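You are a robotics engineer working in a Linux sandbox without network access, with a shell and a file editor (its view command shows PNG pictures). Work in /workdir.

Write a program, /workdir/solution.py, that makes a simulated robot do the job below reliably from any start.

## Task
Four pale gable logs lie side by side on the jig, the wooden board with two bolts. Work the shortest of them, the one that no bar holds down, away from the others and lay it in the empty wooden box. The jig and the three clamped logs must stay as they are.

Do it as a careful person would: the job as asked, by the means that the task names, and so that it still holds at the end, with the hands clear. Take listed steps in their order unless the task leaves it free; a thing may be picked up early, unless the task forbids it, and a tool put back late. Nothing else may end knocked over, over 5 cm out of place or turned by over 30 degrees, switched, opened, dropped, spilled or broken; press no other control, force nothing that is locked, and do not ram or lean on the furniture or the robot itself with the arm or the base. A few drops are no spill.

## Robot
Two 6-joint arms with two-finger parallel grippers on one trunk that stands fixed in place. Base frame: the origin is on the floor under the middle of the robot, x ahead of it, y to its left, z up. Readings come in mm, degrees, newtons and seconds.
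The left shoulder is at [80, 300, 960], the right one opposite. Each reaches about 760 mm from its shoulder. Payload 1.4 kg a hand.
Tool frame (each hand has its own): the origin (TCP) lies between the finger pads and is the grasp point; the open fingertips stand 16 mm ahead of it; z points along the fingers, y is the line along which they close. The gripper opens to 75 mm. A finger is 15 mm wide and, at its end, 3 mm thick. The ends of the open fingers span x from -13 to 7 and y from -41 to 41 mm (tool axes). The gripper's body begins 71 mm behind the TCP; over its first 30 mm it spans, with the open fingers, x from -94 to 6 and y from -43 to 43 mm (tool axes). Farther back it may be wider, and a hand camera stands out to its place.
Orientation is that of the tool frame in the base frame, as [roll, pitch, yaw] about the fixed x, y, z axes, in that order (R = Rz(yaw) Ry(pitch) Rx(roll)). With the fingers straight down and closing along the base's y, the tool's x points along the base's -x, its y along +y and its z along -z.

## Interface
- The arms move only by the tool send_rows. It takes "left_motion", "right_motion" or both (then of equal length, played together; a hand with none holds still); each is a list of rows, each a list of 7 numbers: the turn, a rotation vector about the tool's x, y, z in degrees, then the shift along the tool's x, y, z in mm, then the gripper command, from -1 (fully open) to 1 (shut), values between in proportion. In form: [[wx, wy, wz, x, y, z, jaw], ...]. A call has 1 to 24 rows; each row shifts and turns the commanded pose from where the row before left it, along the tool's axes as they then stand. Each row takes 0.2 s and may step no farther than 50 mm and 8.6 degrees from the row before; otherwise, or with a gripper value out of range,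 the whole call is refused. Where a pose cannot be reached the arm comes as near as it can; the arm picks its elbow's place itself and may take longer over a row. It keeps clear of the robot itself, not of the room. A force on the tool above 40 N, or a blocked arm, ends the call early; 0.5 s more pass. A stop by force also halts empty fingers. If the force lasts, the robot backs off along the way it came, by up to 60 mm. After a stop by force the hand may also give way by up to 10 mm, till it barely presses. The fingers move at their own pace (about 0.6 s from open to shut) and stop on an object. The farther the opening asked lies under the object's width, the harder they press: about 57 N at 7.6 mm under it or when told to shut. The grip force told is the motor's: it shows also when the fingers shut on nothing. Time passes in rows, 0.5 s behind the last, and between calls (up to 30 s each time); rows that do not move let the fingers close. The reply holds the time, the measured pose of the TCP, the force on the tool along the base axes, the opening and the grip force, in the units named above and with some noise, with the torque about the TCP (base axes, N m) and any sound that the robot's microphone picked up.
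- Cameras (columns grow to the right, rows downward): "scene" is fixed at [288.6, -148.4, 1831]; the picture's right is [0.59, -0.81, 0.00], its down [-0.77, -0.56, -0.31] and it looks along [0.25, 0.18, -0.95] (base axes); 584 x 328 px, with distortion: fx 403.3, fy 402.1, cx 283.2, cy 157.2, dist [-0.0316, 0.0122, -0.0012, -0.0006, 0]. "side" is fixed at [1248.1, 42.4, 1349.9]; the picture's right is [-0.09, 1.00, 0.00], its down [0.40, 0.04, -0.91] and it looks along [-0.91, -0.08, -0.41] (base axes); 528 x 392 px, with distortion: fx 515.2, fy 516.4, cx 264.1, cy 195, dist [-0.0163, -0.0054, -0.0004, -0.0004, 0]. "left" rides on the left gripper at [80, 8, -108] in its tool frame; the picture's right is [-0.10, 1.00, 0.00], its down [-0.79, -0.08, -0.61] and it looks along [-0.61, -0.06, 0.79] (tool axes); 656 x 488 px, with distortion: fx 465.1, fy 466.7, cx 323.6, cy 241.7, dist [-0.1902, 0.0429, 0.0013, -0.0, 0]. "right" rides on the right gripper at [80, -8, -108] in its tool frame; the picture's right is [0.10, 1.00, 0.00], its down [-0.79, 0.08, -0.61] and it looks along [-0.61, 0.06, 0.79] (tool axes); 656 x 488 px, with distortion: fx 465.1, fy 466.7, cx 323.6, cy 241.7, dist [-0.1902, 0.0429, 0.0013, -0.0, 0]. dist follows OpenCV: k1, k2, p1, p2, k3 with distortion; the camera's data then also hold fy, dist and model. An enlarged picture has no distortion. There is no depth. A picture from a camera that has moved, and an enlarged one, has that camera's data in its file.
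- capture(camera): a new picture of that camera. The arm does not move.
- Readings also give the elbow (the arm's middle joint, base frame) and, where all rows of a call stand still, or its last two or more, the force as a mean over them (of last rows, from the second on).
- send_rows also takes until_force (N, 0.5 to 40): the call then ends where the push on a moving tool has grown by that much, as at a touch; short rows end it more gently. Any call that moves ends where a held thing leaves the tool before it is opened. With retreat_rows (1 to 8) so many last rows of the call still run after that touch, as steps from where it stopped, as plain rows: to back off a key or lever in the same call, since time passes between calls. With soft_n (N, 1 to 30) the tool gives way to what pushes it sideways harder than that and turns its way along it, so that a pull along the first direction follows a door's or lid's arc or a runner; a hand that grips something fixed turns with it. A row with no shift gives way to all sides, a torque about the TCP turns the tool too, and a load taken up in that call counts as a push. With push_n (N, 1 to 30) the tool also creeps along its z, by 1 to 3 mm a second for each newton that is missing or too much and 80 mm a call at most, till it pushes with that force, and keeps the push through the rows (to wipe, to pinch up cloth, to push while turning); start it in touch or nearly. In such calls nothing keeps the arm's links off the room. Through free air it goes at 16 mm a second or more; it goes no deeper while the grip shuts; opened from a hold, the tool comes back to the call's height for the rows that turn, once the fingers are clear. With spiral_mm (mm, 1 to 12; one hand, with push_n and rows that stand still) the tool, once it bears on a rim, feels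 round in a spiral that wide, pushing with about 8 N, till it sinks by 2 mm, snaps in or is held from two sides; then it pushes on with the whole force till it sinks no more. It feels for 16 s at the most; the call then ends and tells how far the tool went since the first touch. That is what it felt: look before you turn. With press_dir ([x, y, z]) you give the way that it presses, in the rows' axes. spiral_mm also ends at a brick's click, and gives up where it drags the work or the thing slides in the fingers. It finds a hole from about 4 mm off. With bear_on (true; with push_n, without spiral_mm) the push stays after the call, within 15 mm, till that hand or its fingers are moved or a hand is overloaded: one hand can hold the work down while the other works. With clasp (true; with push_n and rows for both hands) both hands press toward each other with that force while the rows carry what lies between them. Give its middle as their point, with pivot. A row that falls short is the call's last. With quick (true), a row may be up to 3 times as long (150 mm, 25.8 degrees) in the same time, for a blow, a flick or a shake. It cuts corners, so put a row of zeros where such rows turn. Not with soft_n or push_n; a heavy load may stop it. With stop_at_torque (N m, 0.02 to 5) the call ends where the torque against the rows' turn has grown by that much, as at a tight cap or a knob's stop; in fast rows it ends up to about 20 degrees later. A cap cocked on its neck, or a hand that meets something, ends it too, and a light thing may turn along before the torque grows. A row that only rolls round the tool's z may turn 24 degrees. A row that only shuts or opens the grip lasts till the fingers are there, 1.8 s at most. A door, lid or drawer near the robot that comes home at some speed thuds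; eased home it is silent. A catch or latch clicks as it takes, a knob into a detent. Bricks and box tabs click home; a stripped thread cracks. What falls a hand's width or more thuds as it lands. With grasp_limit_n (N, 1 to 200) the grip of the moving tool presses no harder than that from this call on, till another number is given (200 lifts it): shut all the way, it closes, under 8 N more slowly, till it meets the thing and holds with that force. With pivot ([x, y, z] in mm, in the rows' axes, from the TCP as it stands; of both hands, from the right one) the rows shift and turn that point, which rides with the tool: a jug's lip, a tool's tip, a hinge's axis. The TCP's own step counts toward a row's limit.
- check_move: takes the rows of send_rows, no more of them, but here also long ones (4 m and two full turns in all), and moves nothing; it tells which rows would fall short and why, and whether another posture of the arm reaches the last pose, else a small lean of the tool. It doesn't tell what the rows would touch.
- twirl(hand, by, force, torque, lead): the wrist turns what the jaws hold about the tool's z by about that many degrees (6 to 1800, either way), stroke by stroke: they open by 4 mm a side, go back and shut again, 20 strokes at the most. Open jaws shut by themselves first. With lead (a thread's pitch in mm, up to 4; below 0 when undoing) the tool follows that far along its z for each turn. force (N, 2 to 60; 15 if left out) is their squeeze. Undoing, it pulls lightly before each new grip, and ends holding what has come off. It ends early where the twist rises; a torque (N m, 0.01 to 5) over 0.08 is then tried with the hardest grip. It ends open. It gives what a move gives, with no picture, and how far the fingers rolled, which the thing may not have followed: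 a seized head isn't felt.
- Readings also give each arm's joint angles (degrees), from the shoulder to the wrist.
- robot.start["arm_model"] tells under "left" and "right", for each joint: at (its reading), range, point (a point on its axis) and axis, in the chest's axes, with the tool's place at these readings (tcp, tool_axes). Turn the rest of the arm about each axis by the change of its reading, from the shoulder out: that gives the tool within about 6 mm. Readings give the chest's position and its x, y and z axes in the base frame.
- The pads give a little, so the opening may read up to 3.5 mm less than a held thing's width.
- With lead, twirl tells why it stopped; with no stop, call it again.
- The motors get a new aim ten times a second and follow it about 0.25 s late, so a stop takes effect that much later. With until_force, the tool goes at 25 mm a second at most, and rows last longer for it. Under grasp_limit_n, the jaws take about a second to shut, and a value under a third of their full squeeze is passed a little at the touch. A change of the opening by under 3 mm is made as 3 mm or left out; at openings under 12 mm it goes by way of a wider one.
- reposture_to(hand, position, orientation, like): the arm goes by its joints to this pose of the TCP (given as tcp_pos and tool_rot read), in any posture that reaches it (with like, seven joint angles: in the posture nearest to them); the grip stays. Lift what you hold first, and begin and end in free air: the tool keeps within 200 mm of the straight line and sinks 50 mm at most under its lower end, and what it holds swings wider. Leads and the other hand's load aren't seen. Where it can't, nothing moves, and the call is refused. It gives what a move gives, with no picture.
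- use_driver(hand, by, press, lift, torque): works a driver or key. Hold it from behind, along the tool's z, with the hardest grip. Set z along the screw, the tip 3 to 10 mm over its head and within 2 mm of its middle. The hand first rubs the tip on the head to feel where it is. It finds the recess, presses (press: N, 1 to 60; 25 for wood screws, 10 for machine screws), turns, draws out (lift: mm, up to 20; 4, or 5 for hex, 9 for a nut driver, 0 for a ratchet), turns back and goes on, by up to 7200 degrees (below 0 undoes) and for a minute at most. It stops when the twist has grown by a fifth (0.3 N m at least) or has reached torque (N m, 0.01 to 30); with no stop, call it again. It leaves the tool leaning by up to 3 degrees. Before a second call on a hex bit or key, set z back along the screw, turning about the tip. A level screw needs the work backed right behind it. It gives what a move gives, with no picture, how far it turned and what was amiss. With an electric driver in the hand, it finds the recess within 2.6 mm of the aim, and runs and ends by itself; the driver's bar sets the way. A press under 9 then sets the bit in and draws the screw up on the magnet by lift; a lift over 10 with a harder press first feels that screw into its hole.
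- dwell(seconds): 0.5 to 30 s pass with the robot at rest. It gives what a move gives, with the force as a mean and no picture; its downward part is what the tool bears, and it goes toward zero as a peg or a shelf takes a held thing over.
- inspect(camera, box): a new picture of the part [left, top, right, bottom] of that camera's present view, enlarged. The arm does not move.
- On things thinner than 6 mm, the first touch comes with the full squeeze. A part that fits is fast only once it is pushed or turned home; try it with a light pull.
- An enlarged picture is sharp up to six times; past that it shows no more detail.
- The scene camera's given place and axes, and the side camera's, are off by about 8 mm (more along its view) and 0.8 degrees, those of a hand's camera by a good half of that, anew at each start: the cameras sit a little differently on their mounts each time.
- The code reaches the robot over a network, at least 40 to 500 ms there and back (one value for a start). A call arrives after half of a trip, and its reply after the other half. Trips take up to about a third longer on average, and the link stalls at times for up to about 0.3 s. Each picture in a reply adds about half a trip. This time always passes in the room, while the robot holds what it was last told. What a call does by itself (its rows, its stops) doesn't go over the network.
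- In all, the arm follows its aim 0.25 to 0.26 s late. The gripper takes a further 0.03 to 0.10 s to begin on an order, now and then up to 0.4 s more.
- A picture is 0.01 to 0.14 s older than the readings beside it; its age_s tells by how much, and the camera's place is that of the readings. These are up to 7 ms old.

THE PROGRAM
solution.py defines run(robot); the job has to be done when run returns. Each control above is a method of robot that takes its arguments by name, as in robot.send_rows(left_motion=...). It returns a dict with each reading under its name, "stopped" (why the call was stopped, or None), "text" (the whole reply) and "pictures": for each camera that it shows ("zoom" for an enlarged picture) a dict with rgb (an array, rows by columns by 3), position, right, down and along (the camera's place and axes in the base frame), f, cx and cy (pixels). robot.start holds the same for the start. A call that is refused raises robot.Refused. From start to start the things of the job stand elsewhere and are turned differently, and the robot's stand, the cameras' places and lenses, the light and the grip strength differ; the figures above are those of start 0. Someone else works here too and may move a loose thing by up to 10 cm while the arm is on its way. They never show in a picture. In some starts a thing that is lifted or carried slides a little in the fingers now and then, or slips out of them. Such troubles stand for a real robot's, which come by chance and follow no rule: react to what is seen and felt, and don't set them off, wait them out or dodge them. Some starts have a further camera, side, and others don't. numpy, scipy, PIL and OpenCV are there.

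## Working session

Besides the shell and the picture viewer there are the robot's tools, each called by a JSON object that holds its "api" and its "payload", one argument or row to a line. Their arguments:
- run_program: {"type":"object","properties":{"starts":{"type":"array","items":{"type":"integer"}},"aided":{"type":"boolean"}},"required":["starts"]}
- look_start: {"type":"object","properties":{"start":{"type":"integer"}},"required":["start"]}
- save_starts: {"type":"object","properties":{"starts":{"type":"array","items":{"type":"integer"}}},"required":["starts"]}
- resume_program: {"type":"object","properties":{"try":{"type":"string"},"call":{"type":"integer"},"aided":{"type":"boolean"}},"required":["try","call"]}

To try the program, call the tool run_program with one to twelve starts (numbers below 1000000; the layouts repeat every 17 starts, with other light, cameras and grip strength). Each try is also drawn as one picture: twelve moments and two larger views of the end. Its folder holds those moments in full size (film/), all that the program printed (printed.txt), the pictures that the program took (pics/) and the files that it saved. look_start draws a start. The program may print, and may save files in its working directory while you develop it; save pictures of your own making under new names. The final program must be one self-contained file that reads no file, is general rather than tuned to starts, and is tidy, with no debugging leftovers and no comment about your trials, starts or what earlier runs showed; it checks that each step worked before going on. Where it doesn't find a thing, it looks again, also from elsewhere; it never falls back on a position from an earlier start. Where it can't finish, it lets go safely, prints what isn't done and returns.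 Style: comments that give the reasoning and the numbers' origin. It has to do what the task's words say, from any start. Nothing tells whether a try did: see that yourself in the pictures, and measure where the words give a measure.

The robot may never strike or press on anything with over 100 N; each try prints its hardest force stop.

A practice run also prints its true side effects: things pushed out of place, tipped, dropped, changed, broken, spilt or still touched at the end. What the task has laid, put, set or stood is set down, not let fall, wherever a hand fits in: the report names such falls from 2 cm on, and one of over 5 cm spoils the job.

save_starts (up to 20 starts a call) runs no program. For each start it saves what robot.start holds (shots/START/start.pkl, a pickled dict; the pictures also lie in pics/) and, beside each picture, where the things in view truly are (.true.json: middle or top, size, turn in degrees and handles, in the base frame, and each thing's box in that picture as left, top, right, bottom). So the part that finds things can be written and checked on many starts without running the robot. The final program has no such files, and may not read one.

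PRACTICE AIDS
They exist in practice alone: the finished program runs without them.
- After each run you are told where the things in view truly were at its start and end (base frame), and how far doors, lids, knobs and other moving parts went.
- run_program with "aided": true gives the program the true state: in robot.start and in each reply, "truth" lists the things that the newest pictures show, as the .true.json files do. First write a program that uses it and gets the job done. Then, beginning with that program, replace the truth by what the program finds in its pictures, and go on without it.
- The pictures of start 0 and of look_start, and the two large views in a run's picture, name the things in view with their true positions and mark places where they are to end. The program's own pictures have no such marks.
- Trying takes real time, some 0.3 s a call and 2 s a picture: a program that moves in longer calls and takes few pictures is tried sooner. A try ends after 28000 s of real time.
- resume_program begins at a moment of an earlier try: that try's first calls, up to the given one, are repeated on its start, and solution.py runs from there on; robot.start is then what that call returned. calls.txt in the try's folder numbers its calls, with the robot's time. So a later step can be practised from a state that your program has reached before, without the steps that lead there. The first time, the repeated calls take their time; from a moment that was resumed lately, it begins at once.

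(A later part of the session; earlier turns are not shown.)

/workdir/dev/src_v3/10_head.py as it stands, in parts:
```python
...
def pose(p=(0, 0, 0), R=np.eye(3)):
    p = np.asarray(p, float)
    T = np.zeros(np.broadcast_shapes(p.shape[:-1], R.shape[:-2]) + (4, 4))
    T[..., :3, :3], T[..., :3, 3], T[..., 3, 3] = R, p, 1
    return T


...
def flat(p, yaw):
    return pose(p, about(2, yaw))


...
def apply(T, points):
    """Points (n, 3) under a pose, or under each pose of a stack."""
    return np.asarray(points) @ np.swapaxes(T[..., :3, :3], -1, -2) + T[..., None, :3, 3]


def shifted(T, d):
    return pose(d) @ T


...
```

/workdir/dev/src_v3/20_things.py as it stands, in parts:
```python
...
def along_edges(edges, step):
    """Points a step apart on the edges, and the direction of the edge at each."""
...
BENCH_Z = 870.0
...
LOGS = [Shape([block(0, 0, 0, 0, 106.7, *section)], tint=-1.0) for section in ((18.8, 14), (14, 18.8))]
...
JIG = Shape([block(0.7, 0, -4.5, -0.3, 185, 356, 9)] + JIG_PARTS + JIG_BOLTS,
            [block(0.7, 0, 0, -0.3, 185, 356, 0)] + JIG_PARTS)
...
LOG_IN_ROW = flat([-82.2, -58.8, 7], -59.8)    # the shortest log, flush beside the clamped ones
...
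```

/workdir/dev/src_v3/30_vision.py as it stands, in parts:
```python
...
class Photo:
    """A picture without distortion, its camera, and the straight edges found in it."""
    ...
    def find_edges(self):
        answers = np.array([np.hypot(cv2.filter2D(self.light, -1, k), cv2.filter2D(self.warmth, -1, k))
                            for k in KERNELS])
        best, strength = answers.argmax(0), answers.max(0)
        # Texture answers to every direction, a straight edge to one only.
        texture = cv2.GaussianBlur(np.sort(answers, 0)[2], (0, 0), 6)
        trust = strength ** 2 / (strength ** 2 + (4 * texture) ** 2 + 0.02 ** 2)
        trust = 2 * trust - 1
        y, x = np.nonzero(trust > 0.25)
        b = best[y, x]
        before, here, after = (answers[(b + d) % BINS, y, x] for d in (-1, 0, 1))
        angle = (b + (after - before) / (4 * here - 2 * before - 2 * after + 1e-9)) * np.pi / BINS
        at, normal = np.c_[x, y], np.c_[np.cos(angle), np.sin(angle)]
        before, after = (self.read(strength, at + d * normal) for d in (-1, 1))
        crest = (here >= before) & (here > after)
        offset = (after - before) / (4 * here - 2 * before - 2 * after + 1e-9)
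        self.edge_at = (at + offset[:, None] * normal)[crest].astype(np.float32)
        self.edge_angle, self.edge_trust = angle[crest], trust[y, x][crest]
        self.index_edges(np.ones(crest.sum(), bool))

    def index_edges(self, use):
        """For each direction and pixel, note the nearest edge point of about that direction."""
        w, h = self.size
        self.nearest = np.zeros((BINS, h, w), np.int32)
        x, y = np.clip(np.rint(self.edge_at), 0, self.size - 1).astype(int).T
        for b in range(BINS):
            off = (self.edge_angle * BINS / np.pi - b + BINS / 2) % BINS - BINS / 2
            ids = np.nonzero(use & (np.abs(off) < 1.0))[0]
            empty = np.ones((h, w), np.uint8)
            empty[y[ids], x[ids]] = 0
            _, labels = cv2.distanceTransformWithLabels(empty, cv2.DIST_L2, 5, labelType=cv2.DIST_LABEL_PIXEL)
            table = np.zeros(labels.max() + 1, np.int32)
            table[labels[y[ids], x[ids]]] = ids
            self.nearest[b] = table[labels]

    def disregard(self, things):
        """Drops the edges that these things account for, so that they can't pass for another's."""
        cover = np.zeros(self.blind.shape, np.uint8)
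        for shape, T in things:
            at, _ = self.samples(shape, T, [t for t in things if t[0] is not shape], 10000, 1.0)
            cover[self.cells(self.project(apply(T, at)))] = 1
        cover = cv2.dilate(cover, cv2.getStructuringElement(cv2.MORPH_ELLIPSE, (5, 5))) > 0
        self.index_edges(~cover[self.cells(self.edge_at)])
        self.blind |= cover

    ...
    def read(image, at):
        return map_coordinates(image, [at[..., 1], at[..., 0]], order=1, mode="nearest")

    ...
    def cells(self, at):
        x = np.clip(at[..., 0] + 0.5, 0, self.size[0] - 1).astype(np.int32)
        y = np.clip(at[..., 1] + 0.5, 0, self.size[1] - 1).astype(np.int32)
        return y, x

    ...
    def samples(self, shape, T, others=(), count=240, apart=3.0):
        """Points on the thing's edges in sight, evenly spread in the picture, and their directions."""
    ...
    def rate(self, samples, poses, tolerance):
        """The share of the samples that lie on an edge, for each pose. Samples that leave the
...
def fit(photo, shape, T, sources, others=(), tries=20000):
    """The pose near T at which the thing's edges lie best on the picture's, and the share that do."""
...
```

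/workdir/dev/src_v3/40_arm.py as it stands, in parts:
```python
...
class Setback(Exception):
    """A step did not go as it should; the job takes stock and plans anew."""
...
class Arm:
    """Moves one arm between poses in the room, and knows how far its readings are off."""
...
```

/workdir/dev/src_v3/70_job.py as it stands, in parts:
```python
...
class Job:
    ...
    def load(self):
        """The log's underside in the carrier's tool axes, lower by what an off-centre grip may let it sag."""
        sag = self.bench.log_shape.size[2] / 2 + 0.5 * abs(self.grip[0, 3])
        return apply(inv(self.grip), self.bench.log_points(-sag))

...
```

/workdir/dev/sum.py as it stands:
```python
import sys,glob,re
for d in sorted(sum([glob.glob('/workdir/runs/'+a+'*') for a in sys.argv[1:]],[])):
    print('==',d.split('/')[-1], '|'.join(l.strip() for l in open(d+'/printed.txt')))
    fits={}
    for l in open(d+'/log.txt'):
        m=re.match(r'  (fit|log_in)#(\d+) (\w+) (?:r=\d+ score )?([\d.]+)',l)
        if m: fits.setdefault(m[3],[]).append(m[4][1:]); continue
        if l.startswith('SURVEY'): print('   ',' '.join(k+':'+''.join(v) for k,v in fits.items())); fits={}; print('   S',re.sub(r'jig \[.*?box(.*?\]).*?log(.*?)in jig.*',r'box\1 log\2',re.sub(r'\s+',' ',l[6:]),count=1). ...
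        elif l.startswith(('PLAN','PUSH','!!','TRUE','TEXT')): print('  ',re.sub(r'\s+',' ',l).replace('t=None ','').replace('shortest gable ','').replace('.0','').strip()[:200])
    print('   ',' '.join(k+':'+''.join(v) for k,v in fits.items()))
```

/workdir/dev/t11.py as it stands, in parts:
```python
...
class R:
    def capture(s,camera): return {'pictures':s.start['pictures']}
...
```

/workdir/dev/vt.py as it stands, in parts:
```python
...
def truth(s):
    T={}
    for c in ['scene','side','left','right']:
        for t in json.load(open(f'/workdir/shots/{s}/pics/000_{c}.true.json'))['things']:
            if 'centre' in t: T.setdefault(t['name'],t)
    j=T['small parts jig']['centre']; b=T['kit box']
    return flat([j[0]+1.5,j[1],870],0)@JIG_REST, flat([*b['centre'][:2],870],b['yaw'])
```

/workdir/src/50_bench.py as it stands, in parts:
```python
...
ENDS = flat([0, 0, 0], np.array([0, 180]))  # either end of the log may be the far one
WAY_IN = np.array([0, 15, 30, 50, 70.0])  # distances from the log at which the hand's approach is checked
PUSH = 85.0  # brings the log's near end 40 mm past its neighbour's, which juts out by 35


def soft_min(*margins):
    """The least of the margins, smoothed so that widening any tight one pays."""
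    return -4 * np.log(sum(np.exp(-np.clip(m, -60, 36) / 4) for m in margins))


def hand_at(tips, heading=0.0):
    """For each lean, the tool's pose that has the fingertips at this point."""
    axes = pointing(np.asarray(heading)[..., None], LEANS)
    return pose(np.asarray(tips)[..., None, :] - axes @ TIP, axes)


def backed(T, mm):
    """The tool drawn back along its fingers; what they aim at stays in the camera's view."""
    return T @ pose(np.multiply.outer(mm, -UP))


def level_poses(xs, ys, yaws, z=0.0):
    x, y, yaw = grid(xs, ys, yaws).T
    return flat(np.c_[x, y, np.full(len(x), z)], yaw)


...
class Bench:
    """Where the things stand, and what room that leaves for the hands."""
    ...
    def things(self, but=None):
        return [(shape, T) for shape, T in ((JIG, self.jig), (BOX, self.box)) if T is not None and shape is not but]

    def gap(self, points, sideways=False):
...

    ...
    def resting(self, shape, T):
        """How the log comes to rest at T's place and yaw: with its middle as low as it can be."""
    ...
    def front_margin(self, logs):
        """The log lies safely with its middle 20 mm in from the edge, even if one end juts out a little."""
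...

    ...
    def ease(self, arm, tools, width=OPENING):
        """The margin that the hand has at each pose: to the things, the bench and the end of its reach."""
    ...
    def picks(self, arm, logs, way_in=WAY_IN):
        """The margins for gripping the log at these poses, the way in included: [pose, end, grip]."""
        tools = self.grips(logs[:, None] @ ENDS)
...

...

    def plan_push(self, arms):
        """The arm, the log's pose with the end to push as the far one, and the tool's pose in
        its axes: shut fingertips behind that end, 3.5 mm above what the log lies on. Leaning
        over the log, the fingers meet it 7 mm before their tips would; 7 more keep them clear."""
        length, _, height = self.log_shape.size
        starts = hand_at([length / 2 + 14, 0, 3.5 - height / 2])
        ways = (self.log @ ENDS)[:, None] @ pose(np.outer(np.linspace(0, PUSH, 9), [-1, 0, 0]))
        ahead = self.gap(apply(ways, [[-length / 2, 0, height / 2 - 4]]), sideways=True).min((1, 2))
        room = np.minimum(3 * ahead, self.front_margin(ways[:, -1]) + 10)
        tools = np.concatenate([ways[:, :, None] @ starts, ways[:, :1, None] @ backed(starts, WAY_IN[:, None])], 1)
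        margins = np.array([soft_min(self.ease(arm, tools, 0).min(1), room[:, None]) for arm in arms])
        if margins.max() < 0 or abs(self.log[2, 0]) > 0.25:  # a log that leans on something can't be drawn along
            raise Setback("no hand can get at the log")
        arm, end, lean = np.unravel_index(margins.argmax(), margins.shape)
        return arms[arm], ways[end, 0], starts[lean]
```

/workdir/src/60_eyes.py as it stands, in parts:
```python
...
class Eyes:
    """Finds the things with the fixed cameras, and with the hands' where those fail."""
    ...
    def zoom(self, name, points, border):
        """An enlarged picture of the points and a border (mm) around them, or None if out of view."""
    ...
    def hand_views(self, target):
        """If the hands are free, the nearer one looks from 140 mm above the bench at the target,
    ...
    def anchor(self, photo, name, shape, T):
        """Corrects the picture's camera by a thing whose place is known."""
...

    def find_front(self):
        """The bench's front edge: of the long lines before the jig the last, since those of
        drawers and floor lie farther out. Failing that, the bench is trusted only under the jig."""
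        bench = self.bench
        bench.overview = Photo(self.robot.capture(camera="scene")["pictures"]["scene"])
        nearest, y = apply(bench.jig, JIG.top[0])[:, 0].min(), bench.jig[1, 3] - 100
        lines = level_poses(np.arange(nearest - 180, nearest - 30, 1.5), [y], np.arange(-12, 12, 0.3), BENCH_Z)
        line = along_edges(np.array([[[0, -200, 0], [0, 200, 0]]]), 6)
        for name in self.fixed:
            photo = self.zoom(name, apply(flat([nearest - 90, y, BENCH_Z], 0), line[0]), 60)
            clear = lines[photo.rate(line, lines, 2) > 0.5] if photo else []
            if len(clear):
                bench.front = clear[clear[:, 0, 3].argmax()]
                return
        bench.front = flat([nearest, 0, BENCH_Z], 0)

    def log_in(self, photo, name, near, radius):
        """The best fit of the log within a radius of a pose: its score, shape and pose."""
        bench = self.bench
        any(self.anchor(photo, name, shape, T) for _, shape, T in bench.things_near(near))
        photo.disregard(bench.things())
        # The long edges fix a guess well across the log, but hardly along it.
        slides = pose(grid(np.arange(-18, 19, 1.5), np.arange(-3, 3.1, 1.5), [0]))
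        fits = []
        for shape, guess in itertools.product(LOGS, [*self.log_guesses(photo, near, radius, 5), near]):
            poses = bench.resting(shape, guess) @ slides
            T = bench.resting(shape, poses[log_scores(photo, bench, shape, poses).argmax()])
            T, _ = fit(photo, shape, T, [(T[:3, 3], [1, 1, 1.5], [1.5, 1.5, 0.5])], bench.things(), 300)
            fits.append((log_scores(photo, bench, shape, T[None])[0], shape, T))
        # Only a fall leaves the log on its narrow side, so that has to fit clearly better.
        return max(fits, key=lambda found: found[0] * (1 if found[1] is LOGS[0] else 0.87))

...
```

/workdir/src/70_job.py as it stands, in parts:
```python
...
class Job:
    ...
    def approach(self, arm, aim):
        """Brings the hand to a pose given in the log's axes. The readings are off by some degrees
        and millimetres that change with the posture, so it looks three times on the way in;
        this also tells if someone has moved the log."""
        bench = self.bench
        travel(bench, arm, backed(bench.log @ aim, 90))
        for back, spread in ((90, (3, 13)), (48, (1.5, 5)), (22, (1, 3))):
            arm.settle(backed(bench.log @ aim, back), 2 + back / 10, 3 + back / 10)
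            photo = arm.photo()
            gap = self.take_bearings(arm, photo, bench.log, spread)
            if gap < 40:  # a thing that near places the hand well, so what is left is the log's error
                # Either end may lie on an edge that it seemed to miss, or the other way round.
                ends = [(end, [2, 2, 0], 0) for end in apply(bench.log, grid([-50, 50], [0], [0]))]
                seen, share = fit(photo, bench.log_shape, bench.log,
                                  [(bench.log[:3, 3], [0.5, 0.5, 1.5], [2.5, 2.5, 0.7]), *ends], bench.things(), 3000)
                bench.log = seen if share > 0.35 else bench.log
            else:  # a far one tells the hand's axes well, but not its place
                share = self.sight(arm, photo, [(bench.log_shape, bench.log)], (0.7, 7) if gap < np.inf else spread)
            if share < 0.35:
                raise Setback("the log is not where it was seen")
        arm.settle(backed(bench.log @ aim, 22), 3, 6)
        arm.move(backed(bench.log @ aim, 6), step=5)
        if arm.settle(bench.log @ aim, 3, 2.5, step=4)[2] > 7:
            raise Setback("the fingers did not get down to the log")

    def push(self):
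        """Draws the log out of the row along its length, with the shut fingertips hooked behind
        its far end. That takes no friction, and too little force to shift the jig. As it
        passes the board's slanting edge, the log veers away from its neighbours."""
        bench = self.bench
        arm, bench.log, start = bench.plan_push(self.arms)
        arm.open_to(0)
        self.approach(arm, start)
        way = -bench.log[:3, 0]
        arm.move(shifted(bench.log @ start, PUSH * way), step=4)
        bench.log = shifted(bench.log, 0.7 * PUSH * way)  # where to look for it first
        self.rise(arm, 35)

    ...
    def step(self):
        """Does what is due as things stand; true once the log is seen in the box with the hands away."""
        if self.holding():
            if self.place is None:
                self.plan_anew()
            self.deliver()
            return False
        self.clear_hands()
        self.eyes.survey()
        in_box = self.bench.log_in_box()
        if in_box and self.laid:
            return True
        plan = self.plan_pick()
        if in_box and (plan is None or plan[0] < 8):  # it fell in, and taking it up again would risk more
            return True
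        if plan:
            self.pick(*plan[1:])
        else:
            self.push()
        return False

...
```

```bash
cd /workdir; python dev/sum.py 021_ | grep -v "TEXT stopped\|^   PUSH\|PLAN None\|!! deliver fake\|FING" | sed 's/box \[[^]]*\] log/log/' | cut -c1-190
```

```text
== 021_start30 Setback: fake slip 1|Setback: fake slip 2|Setback: the log is not where it was seen|The shortest log lies in the box.
   TRUE log [536, 171, 887] -60 5 [877, 897]
   TRUE kit box [546, -120, 900] 106 0 [870, 930]
   S log [545.1 162.8 887. ] [ 4.5 -2.5 -59.4]
   TRUE log [485, 223, 877] -53 0 [870, 884]
    hJIGBOX:.69.76.73 LOG:.65.68.88 JIG:.73.73 BOX:.75 scene:.83
   S log [494.6 214.6 877. ] [ 0. 0. 127.4]
   PLAN (7.5, 'left', -53, -2, 38, '[554.8 -90.4 882. ] [ 0. 0. -53.3]')
   TEXT FAKE DROP at [534.1 -10.9 969.6] [179.9 37.8 126.8]
   TRUE log [526, -7, 937] -74 0 [930, 945]
    hJIGBOX:.61.59.61 LOG:.78.73.64 JIG:.73 BOX:.72.73.69 scene:.41.76
   S log [536.2 -14.9 937. ] [ 0. 0. 106.4]
   PLAN (11.9, 'left', -74, -2, 38, '[554.9 -90.5 882. ] [ 0. 0. -53.3]')
   TEXT FAKE DROP at [551.4 -83.7 970.4] [178. 42.4 125.9]
   TRUE log [547, -84, 882] -53 0 [875, 889]
    hBOX:.68.66.64 LOG:.78.77.77 JIG:.73 BOX:.76.76 scene:.87
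   S log [557.8 -92. 882. ] [ 0. 0. 127.6]
   PLAN (10, 'left', -52, -2, 38, '[554.9 -90.4 882. ] [ 0. 0. -53.3]')
   TRUE log [545, -95, 882] -54 0 [875, 890]
   TRUE log [538, -145, 882] -58 0 [875, 889]
   !! pick the log is not where it was seen
    hBOX:.72.72 LOG:.76.00 JIG:.73 BOX:.76.75 scene:.86
   S log [ 548.4 -153.1 882. ] [ 0. 0. 122.1]
    
== 021_start34 Setback: fake slip 1|Setback: fake slip 2|Setback: the log is not where it was seen|Setback: the log is not where it was seen|Setback: the log is not where it was seen|The sho
   TRUE log [586, 171, 887] -60 5 [877, 897]
   TRUE kit box [563, -148, 900] 116 0 [870, 930]
   S log [591.9 163.6 887. ] [ 4.5 -2.5 -59.9]
   TRUE log [538, 226, 877] -56 0 [870, 884]
    hJIGBOX:.67.67.67 LOG:.73.78.82 JIG:.73.72 BOX:.84 scene:.89
   S log [544.9 219.4 877. ] [ 0. 0. 124.]
   PLAN (11.1, 'left', -56, -36, 38, '[528. 8. 877.] [0. 0. 0.]')
   TRUE log [523, 14, 911] 0 1 [904, 919]
   TRUE log [528, 12, 877] 1 0 [870, 884]
    hJIGBOX:.48.47.51 LOG:.57.52.47 hBOXJIG:.51 JIG:.73 BOX:.84.83 scene:.88
   S log [534.1 5. 877. ] [0. 0. 0.8]
   PLAN (13, 'right', 1, -2, 38, '[ 565.7 -129.2 882. ] [ 0. 0. -44.7]')
   TEXT FAKE DROP at [ 555.9 -109.4 961.1] [179.3 37.9 140.7]
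   TRUE log [559, -109, 882] -39 0 [875, 889]
    hBOXJIG:.57.55.53 LOG:.67.71.65 JIG:.74 BOX:.84.81 scene:.90
   S log [ 564.1 -116.1 882. ] [ 0. 0. 141.]
   PLAN (12.8, 'right', -39, -2, 34, '[ 560.5 -118.4 882. ] [ 0. 0. -44.7]')
   TEXT FAKE DROP at [ 555.8 -115.6 961.6] [175.1 35.1 136.2]
   TRUE log [558, -116, 882] -41 0 [875, 889]
    hBOX:.64.53.58 LOG:.60.67.62 JIG:.73 BOX:.84.81 scene:.90
   S log [ 563.5 -122.2 882. ] [ 0. 0. 138.2]
   PLAN (12.2, 'right', -42, -2, 38, '[ 565.7 -129.2 882. ] [ 0. 0. -44.7]')
   !! pick the log is not where it was seen
    hBOX:.63.59.61 LOG:.66.49.00 JIG:.74 BOX:.84.81 scene:.90
   S log [ 563.5 -122.2 882. ] [ 0. 0. 138.2]
   PLAN (12.3, 'right', -42, -2, 38, '[ 565.7 -129.2 882. ] [ 0. 0. -44.7]')
   !! pick the log is not where it was seen
    hBOX:.66.58.53 LOG:.64.52.00 JIG:.73 BOX:.84.81 scene:.90
   S log [ 563.5 -122.2 882. ] [ 0. 0. 138.2]
   PLAN (12.2, 'right', -42, -2, 38, '[ 565.7 -129.2 882. ] [ 0. 0. -44.7]')
   !! pick the log is not where it was seen
    hBOX:.63.55.46 LOG:.64.53.00 JIG:.74 BOX:.84.81 scene:.90
   S log [ 563.5 -122.2 882. ] [ 0. 0. 138.2]
   PLAN (12.2, 'right', -42, -2, 38, '[ 565.7 -129.2 882. ] [ 0. 0. -44.6]')
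   TRUE log [567, -124, 948] -43 4 [938, 958]
   TRUE log [563, -127, 915] -44 1 [907, 923]
   TRUE log [565, -127, 882] -44 0 [875, 889]
    hBOX:.61.57.52.52.53 LOG:.62.46.55 BOX:.44.53.84.81 JIG:.73 scene:.89
   S log [ 569.9 -133.4 882. ] [ 0. 0. 135.7]
    
== 021_start38 Setback: fake slip 1|Setback: fake slip 2|Setback: fake slip 3|Setback: the box is not where it was seen|The shortest log lies in the box.
   TRUE log [586, 221, 887] -60 5 [877, 897]
   TRUE kit box [614, -109, 900] -125 0 [870, 930]
   S log [583.4 221.4 887. ] [ -4.5 2.5 120.9]
   TRUE log [533, 271, 877] -50 0 [870, 884]
    hJIGBOX:.60.65.63 LOG:.63.73.78 JIG:.70.75 BOX:.78 scene:.79
   S log [531.3 271. 877. ] [ 0. 0. 130.3]
   PLAN (12.3, 'left', -50, -2, 38, '[540. 24. 877.] [ 0. 0. 24.]')
   TRUE log [549, 32, 913] 23 3 [903, 923]
   TRUE log [544, 23, 877] 24 0 [870, 884]
    hJIGBOX:.51.54.57 LOG:.67.59.50 hBOXJIG:.43 JIG:.71 BOX:.78.72 scene:.91
   S log [543.7 23.5 877. ] [ 0. 0. 24.8]
   PLAN (20.7, 'right', 25, -2, 34, '[ 607.7 -133.1 882. ] [ 0. 0. 45.1]')
   TEXT FAKE DROP at [ 599. -125.7 969.3] [-178.5 36.7 -136.2]
   TRUE log [608, -129, 882] 38 0 [875, 889]
    hBOXJIG:.58.60.61 LOG:.80.73.74 JIG:.71 BOX:.78.75 scene:.84
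   S log [ 607.9 -127.9 882. ] [ 0. 0. 38.4]
   PLAN (14.5, 'right', 38, -2, 34, '[ 607.8 -133.1 882. ] [ 0. 0. 45.1]')
   TEXT FAKE DROP at [ 601.3 -136. 966.1] [ 178.9 35.6 -141.2]
   TRUE log [606, -136, 882] 41 0 [875, 889]
    hBOXJIG:.64.64.59 LOG:.74.81.77 JIG:.71 BOX:.78.75 scene:.83
   S log [ 606.3 -134.7 882. ] [ 0. 0. 41.8]
   PLAN (19.2, 'right', 42, -2, 34, '[ 607.8 -133.1 882. ] [ 0. 0. 45.1]')
   TEXT FAKE DROP at [ 604.2 -138.3 963.5] [-178.6 36.2 -134.8]
   TRUE log [611, -131, 882] 48 0 [875, 889]
    hBOXJIG:.62.65.61 LOG:.77.76.71 JIG:.70 BOX:.78.75 scene:.87
   S log [ 611. -130. 882.] [ 0. 0. 48.3]
   PLAN (17.4, 'right', 48, -2, 38, '[ 607.8 -133.1 882. ] [ 0. 0. 45.1]')
   TEXT FAKE BOX [ 614.1 -108.2 870. ] [ 0. 0. -124.9] -> [549.4 -83.8 870. ] [ 0. 0. -119.3]
   TRUE log [545, -108, 956] 50 2 [947, 965]
   !! deliver the box is not where it was seen
   TRUE log [608, -128, 916] 48 0 [909, 924]
   TRUE log [608, -128, 917] 48 0 [909, 924]
   TRUE log [609, -128, 917] 48 0 [909, 924]
   TRUE log [609, -129, 917] 48 0 [909, 924]
   TRUE log [609, -129, 917] 48 0 [910, 924]
   TRUE log [605, -133, 949] 44 1 [940, 957]
   TRUE log [608, -133, 920] 44 1 [911, 928]
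   TRUE log [609, -133, 882] 44 0 [875, 889]
    hBOXJIG:.65.63.51 LOG:.76.67.65 hBOX:.18.60.60 BOX:.46.13.13.16.25.25.56.56.60.60.78.75 JIG:.71 scene:.85
   S log [ 609.1 -132.3 882. ] [ 0. 0. 44.6]
    
== 021_start41 Setback: fake slip 1|Setback: fake slip 2|The shortest log lies in the box.
   TRUE log [586, 221, 887] -60 5 [877, 897]
   TRUE kit box [628, -59, 900] -1 0 [870, 930]
   S log [590.2 221.4 887. ] [ 4.5 -2.5 -59.8]
   TRUE log [531, 266, 877] -47 0 [870, 884]
    hJIGBOX:.70.72.73 LOG:.51.65.85 JIG:.72.73 BOX:.82 scene:.82
   S log [535.9 266.9 877. ] [ 0. 0. 133.3]
   PLAN (12.6, 'left', -47, -2, 38, '[540. 56. 877.] [0. 0. 0.]')
   TRUE log [539, 63, 915] 0 4 [905, 924]
   TRUE log [544, 51, 877] 0 0 [870, 884]
    hJIGBOX:.60.59.60 LOG:.80.69.59 hBOXJIG:.58 JIG:.72 BOX:.82.84 scene:.88
   S log [549. 52.3 877. ] [0. 0. 0.4]
   PLAN (9.6, 'right', 0, -2, 38, '[608.6 -49.3 882. ] [0. 0. 9.1]')
   TEXT FAKE DROP at [594.8 -40. 963.5] [-179.8 37.6 -172. ]
   TRUE log [593, -38, 882] 8 0 [875, 889]
    hBOXJIG:.59.58.56 LOG:.54.64.68 JIG:.73 BOX:.82.84 scene:.91
   S log [597.7 -37.3 882. ] [0. 0. 8.]
   PLAN (8.8, 'right', 8, -2, 34, '[596.7 -49.3 882. ] [0. 0. 9.2]')
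   TEXT FAKE DROP at [589.1 -42.6 959.4] [ 179.5 35.4 -171.4]
   TRUE log [586, -42, 882] -18 0 [875, 889]
    hBOXJIG:.64.57.56 LOG:.71.77.62 JIG:.72 BOX:.81.84 scene:.84
   S log [591.5 -41.1 882. ] [ 0. 0. 162.3]
    
== 021_start44 Setback: fake slip 1|Setback: the log was not found|The shortest log lies in the box.
   TRUE log [586, 171, 887] -60 5 [877, 897]
   TRUE kit box [641, -127, 900] 77 0 [870, 930]
   S log [581.1 165.7 887. ] [ 4.5 -2.5 -60.1]
   TRUE log [536, 224, 877] -54 0 [870, 884]
    hJIGBOX:.64.70.67 LOG:.56.75.82 JIG:.74.76 BOX:.83 scene:.82
   S log [531.5 219.5 877. ] [ 0. 0. 126.1]
   PLAN (5.2, 'left', -54, -2, 38, '[516. 24. 877.] [ 0. 0. -96.]')
   TRUE log [521, 26, 916] -95 1 [907, 924]
   TRUE log [519, 28, 877] -95 0 [870, 884]
    hJIGBOX:.51.54.57.76 LOG:.70.61.55 JIG:.74.76 BOX:.83 scene:.90
   S log [513.8 22.9 877. ] [ 0. 0. 84.2]
   PLAN (12.4, 'right', 84, -2, 38, '[ 634.7 -169.7 882. ] [ 0. 0. 56.7]')
   TEXT FAKE DROP at [ 598.1 -121.7 965.3] [-174.9 41.9 -114.4]
   TRUE log [598, -104, 882] -104 0 [875, 889]
   !! survey the log was not found
    hJIGBOX:.54.52.50 hLOG:.72.72.72 JIG:.73.00.00.00.00.76.75.84.76.74.00.00.00.00.75.84.77.84 BOX:.82.81.76.00.00.00.00.70.80.65.59.62.62.82.81.76.00.00.00.00.71.80.79 scene:.43.47.44.44.2
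   S log [ 593.1 -119.1 884.4] [ 0. 0. 74.9]
    
```

```bash
cd /workdir && for d in runs/016_* runs/017_* runs/019_* runs/020_* runs/021_*; do grep -m1 SURVEY $d/log.txt | tr -d '[]' | awk '{for(i=1;i<=NF;i++) if($i=="front") printf "%.0f/%.1f ", $3-$(i+1), $NF-$8}'; done; echo
python - <<'E'
def sub(s,a,b,new):
    i=s.index(a); j=s.index(b,i) if b else len(s); return s[:i]+new+s[j:]
p='src/30_vision.py'; s=open(p).read()
s=sub(s,"        self.edge_at = (at + offset","    def index_edges",'''        # A first point that counts for nothing stands in where a picture has no edge of some direction.
        self.edge_at = np.r_[[[-99, -99]], (at + offset[:, None] * normal)[crest]].astype(np.float32)
        self.edge_angle, self.edge_trust = np.r_[0, angle[crest]], np.r_[0, trust[y, x][crest]]
        self.index_edges(self.edge_trust > 0)

''')
s=s.replace("self.index_edges(~cover[self.cells(self.edge_at)])","self.index_edges(~cover[self.cells(self.edge_at)] & (self.edge_trust > 0))")
open(p,'w').write(s)

p='src/50_bench.py'; s=open(p).read()
s=sub(s,"PUSH = 85.0","\n\n\ndef soft_min","# The first stroke brings the log's near end 40 mm past its neighbour's, which juts out by 35.\n# The shorter ones serve where there is less room.\nSTROKES = (85.0, 50.0, 25.0)")
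s=sub(s,"    def plan_push(",None,'''    def plan_push(self, arms):
        """The arm, the log's pose with the end to push as the far one, the tool's pose in its axes,
        and the stroke. The shut fingertips start behind that end, 3.5 mm above what the log lies on.
        Leaning over the log, the fingers meet it 7 mm before their tips would; 7 more keep them clear."""
        length, _, height = self.log_shape.size
        starts = hand_at([length / 2 + 14, 0, 3.5 - height / 2])
        for stroke in STROKES if abs(self.log[2, 0]) < 0.25 else ():  # a leaning log can't be drawn along
            ways = (self.log @ ENDS)[:, None] @ pose(np.outer(np.linspace(0, stroke, 9), [-1, 0, 0]))
            ahead = self.gap(apply(ways, [[-length / 2, 0, height / 2 - 4]]), sideways=True).min((1, 2))
            room = np.minimum(3 * ahead, self.front_margin(ways[:, -1]) - 15)  # it may veer toward the edge
            tools = np.concatenate([ways[:, :, None] @ starts, ways[:, :1, None] @ backed(starts, WAY_IN[:, None])], 1)
            margins = np.array([soft_min(self.ease(arm, tools, 0).min(1), room[:, None]) for arm in arms])
            if margins.max() > 0:
                arm, end, lean = np.unravel_index(margins.argmax(), margins.shape)
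                return arms[arm], ways[end, 0], starts[lean], stroke
        raise Setback("no hand can get at the log")


''')
open(p,'w').write(s)

p='src/60_eyes.py'; s=open(p).read()
s=sub(s,"    def find_front(self):","    def log_in(",'''    def find_front(self):
        """The bench's front edge: of the long lines before the jig the last, since those of
        drawers and floor lie farther out."""
        bench = self.bench
        bench.overview = Photo(self.robot.capture(camera="scene")["pictures"]["scene"])
        nearest, y = apply(bench.jig, JIG.top[0])[:, 0].min(), bench.jig[1, 3] - 100
        lines = level_poses(np.arange(nearest - 180, nearest - 30, 1.0), [y], np.arange(-12, 12, 0.3), BENCH_Z)
        line = along_edges(np.array([[[0, -200, 0], [0, 200, 0]]]), 6)
        middle = np.array([nearest - 90, y, BENCH_Z])
        zooms = ((self.zoom(name, line[0] + middle, 60), name) for name in self.fixed)
        for photo, name in itertools.chain(zooms, self.hand_views(middle)):
            if photo and (name or self.anchor(photo, None, JIG, bench.jig)):
                clear = lines[photo.rate(line, lines, 2 if name else 4) > 0.5]
                if len(clear):
                    bench.front = clear[clear[:, 0, 3].argmax()]
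                    return
        raise Setback("the bench's front edge was not found")

''')
open(p,'w').write(s)

p='src/70_job.py'; s=open(p).read()
s=s.replace("arm, bench.log, start = bench.plan_push","arm, bench.log, start, stroke = bench.plan_push").replace("PUSH * way","stroke * way")
s=s.replace('''            if gap < 40:  # a thing''','''            if gap < np.inf and len(photo.samples(bench.log_shape, bench.log, bench.things())[0]) < 30:
                continue  # a wall of the box hides the log from here
            if gap < 40:  # a thing''')
s=s.replace("plan[0] < 8)","plan[0] < 5)")
open(p,'w').write(s)
E
cat > /tmp/t.py <<'E'
exec(open('dev/vt.py').read())
class R: pass
r=R(); r.start=pickle.load(open('shots/0/start.pkl','rb')); arms=[Arm(r,'left'),Arm(r,'right')]
b=Bench(); b.jig,b.box=truth(0); b.front=flat([b.jig[0,3]-189,0,870],0)
pic=dict(r.start['pictures']['scene']); pic['rgb']=pic['rgb']*0+30; ph=Photo(pic); b.overview=ph
e=Eyes(r,arms,b); home=b.resting(LOGS[0],b.jig@LOG_IN_ROW)
print('blank',e.log_in(ph,'scene',home,70)[0], fit(ph,JIG,b.jig,[(b.jig[:3,3],1,5)],tries=500)[1])
print('outside',e.log_in(Photo(r.start['pictures']['scene']),'scene',shifted(home,[-400,2000,0]),30)[0])
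for d in (0,20,40,70):
    b.log=b.resting(LOGS[0],home@pose([-d,0,0]))
    try: p=b.plan_push(arms); print(d,p[0].side,p[3],b.picks(arms[0],b.log[None])[0].reshape(2,4,6).max((0,2)))
    except Setback as x: print(d,x,b.picks(arms[0],b.log[None])[0].reshape(2,4,6).max((0,2)))
E
python /tmp/t.py; dev/build.sh dev
```

```text
188/-1.0 186/-1.0 186/-0.7 186/-2.0 188/-1.5 186/-1.0 188/-0.8 190/-1.4 186/-1.4 186/-1.2 188/-2.0 187/-1.2 186/-0.8 189/-1.6 188/-0.8 187/-1.3 163/-1.9 189/-0.6 188/-0.8 189/-0.6 187/-1.0 187/-0.7 188/-1.1 
blank 0.0 0.0
outside 0.0
0 left 85.0 [-7.2 -7.1 -7.4 -7. ]
20 left 85.0 [-7.1 -8.  -7.8 -8.7]
40 left 85.0 [-10.1 -13.3  -7.3  -9.5]
70 left 50.0 [-11.7  -9.2  -9.8   9.3]
1306 solution.py
```

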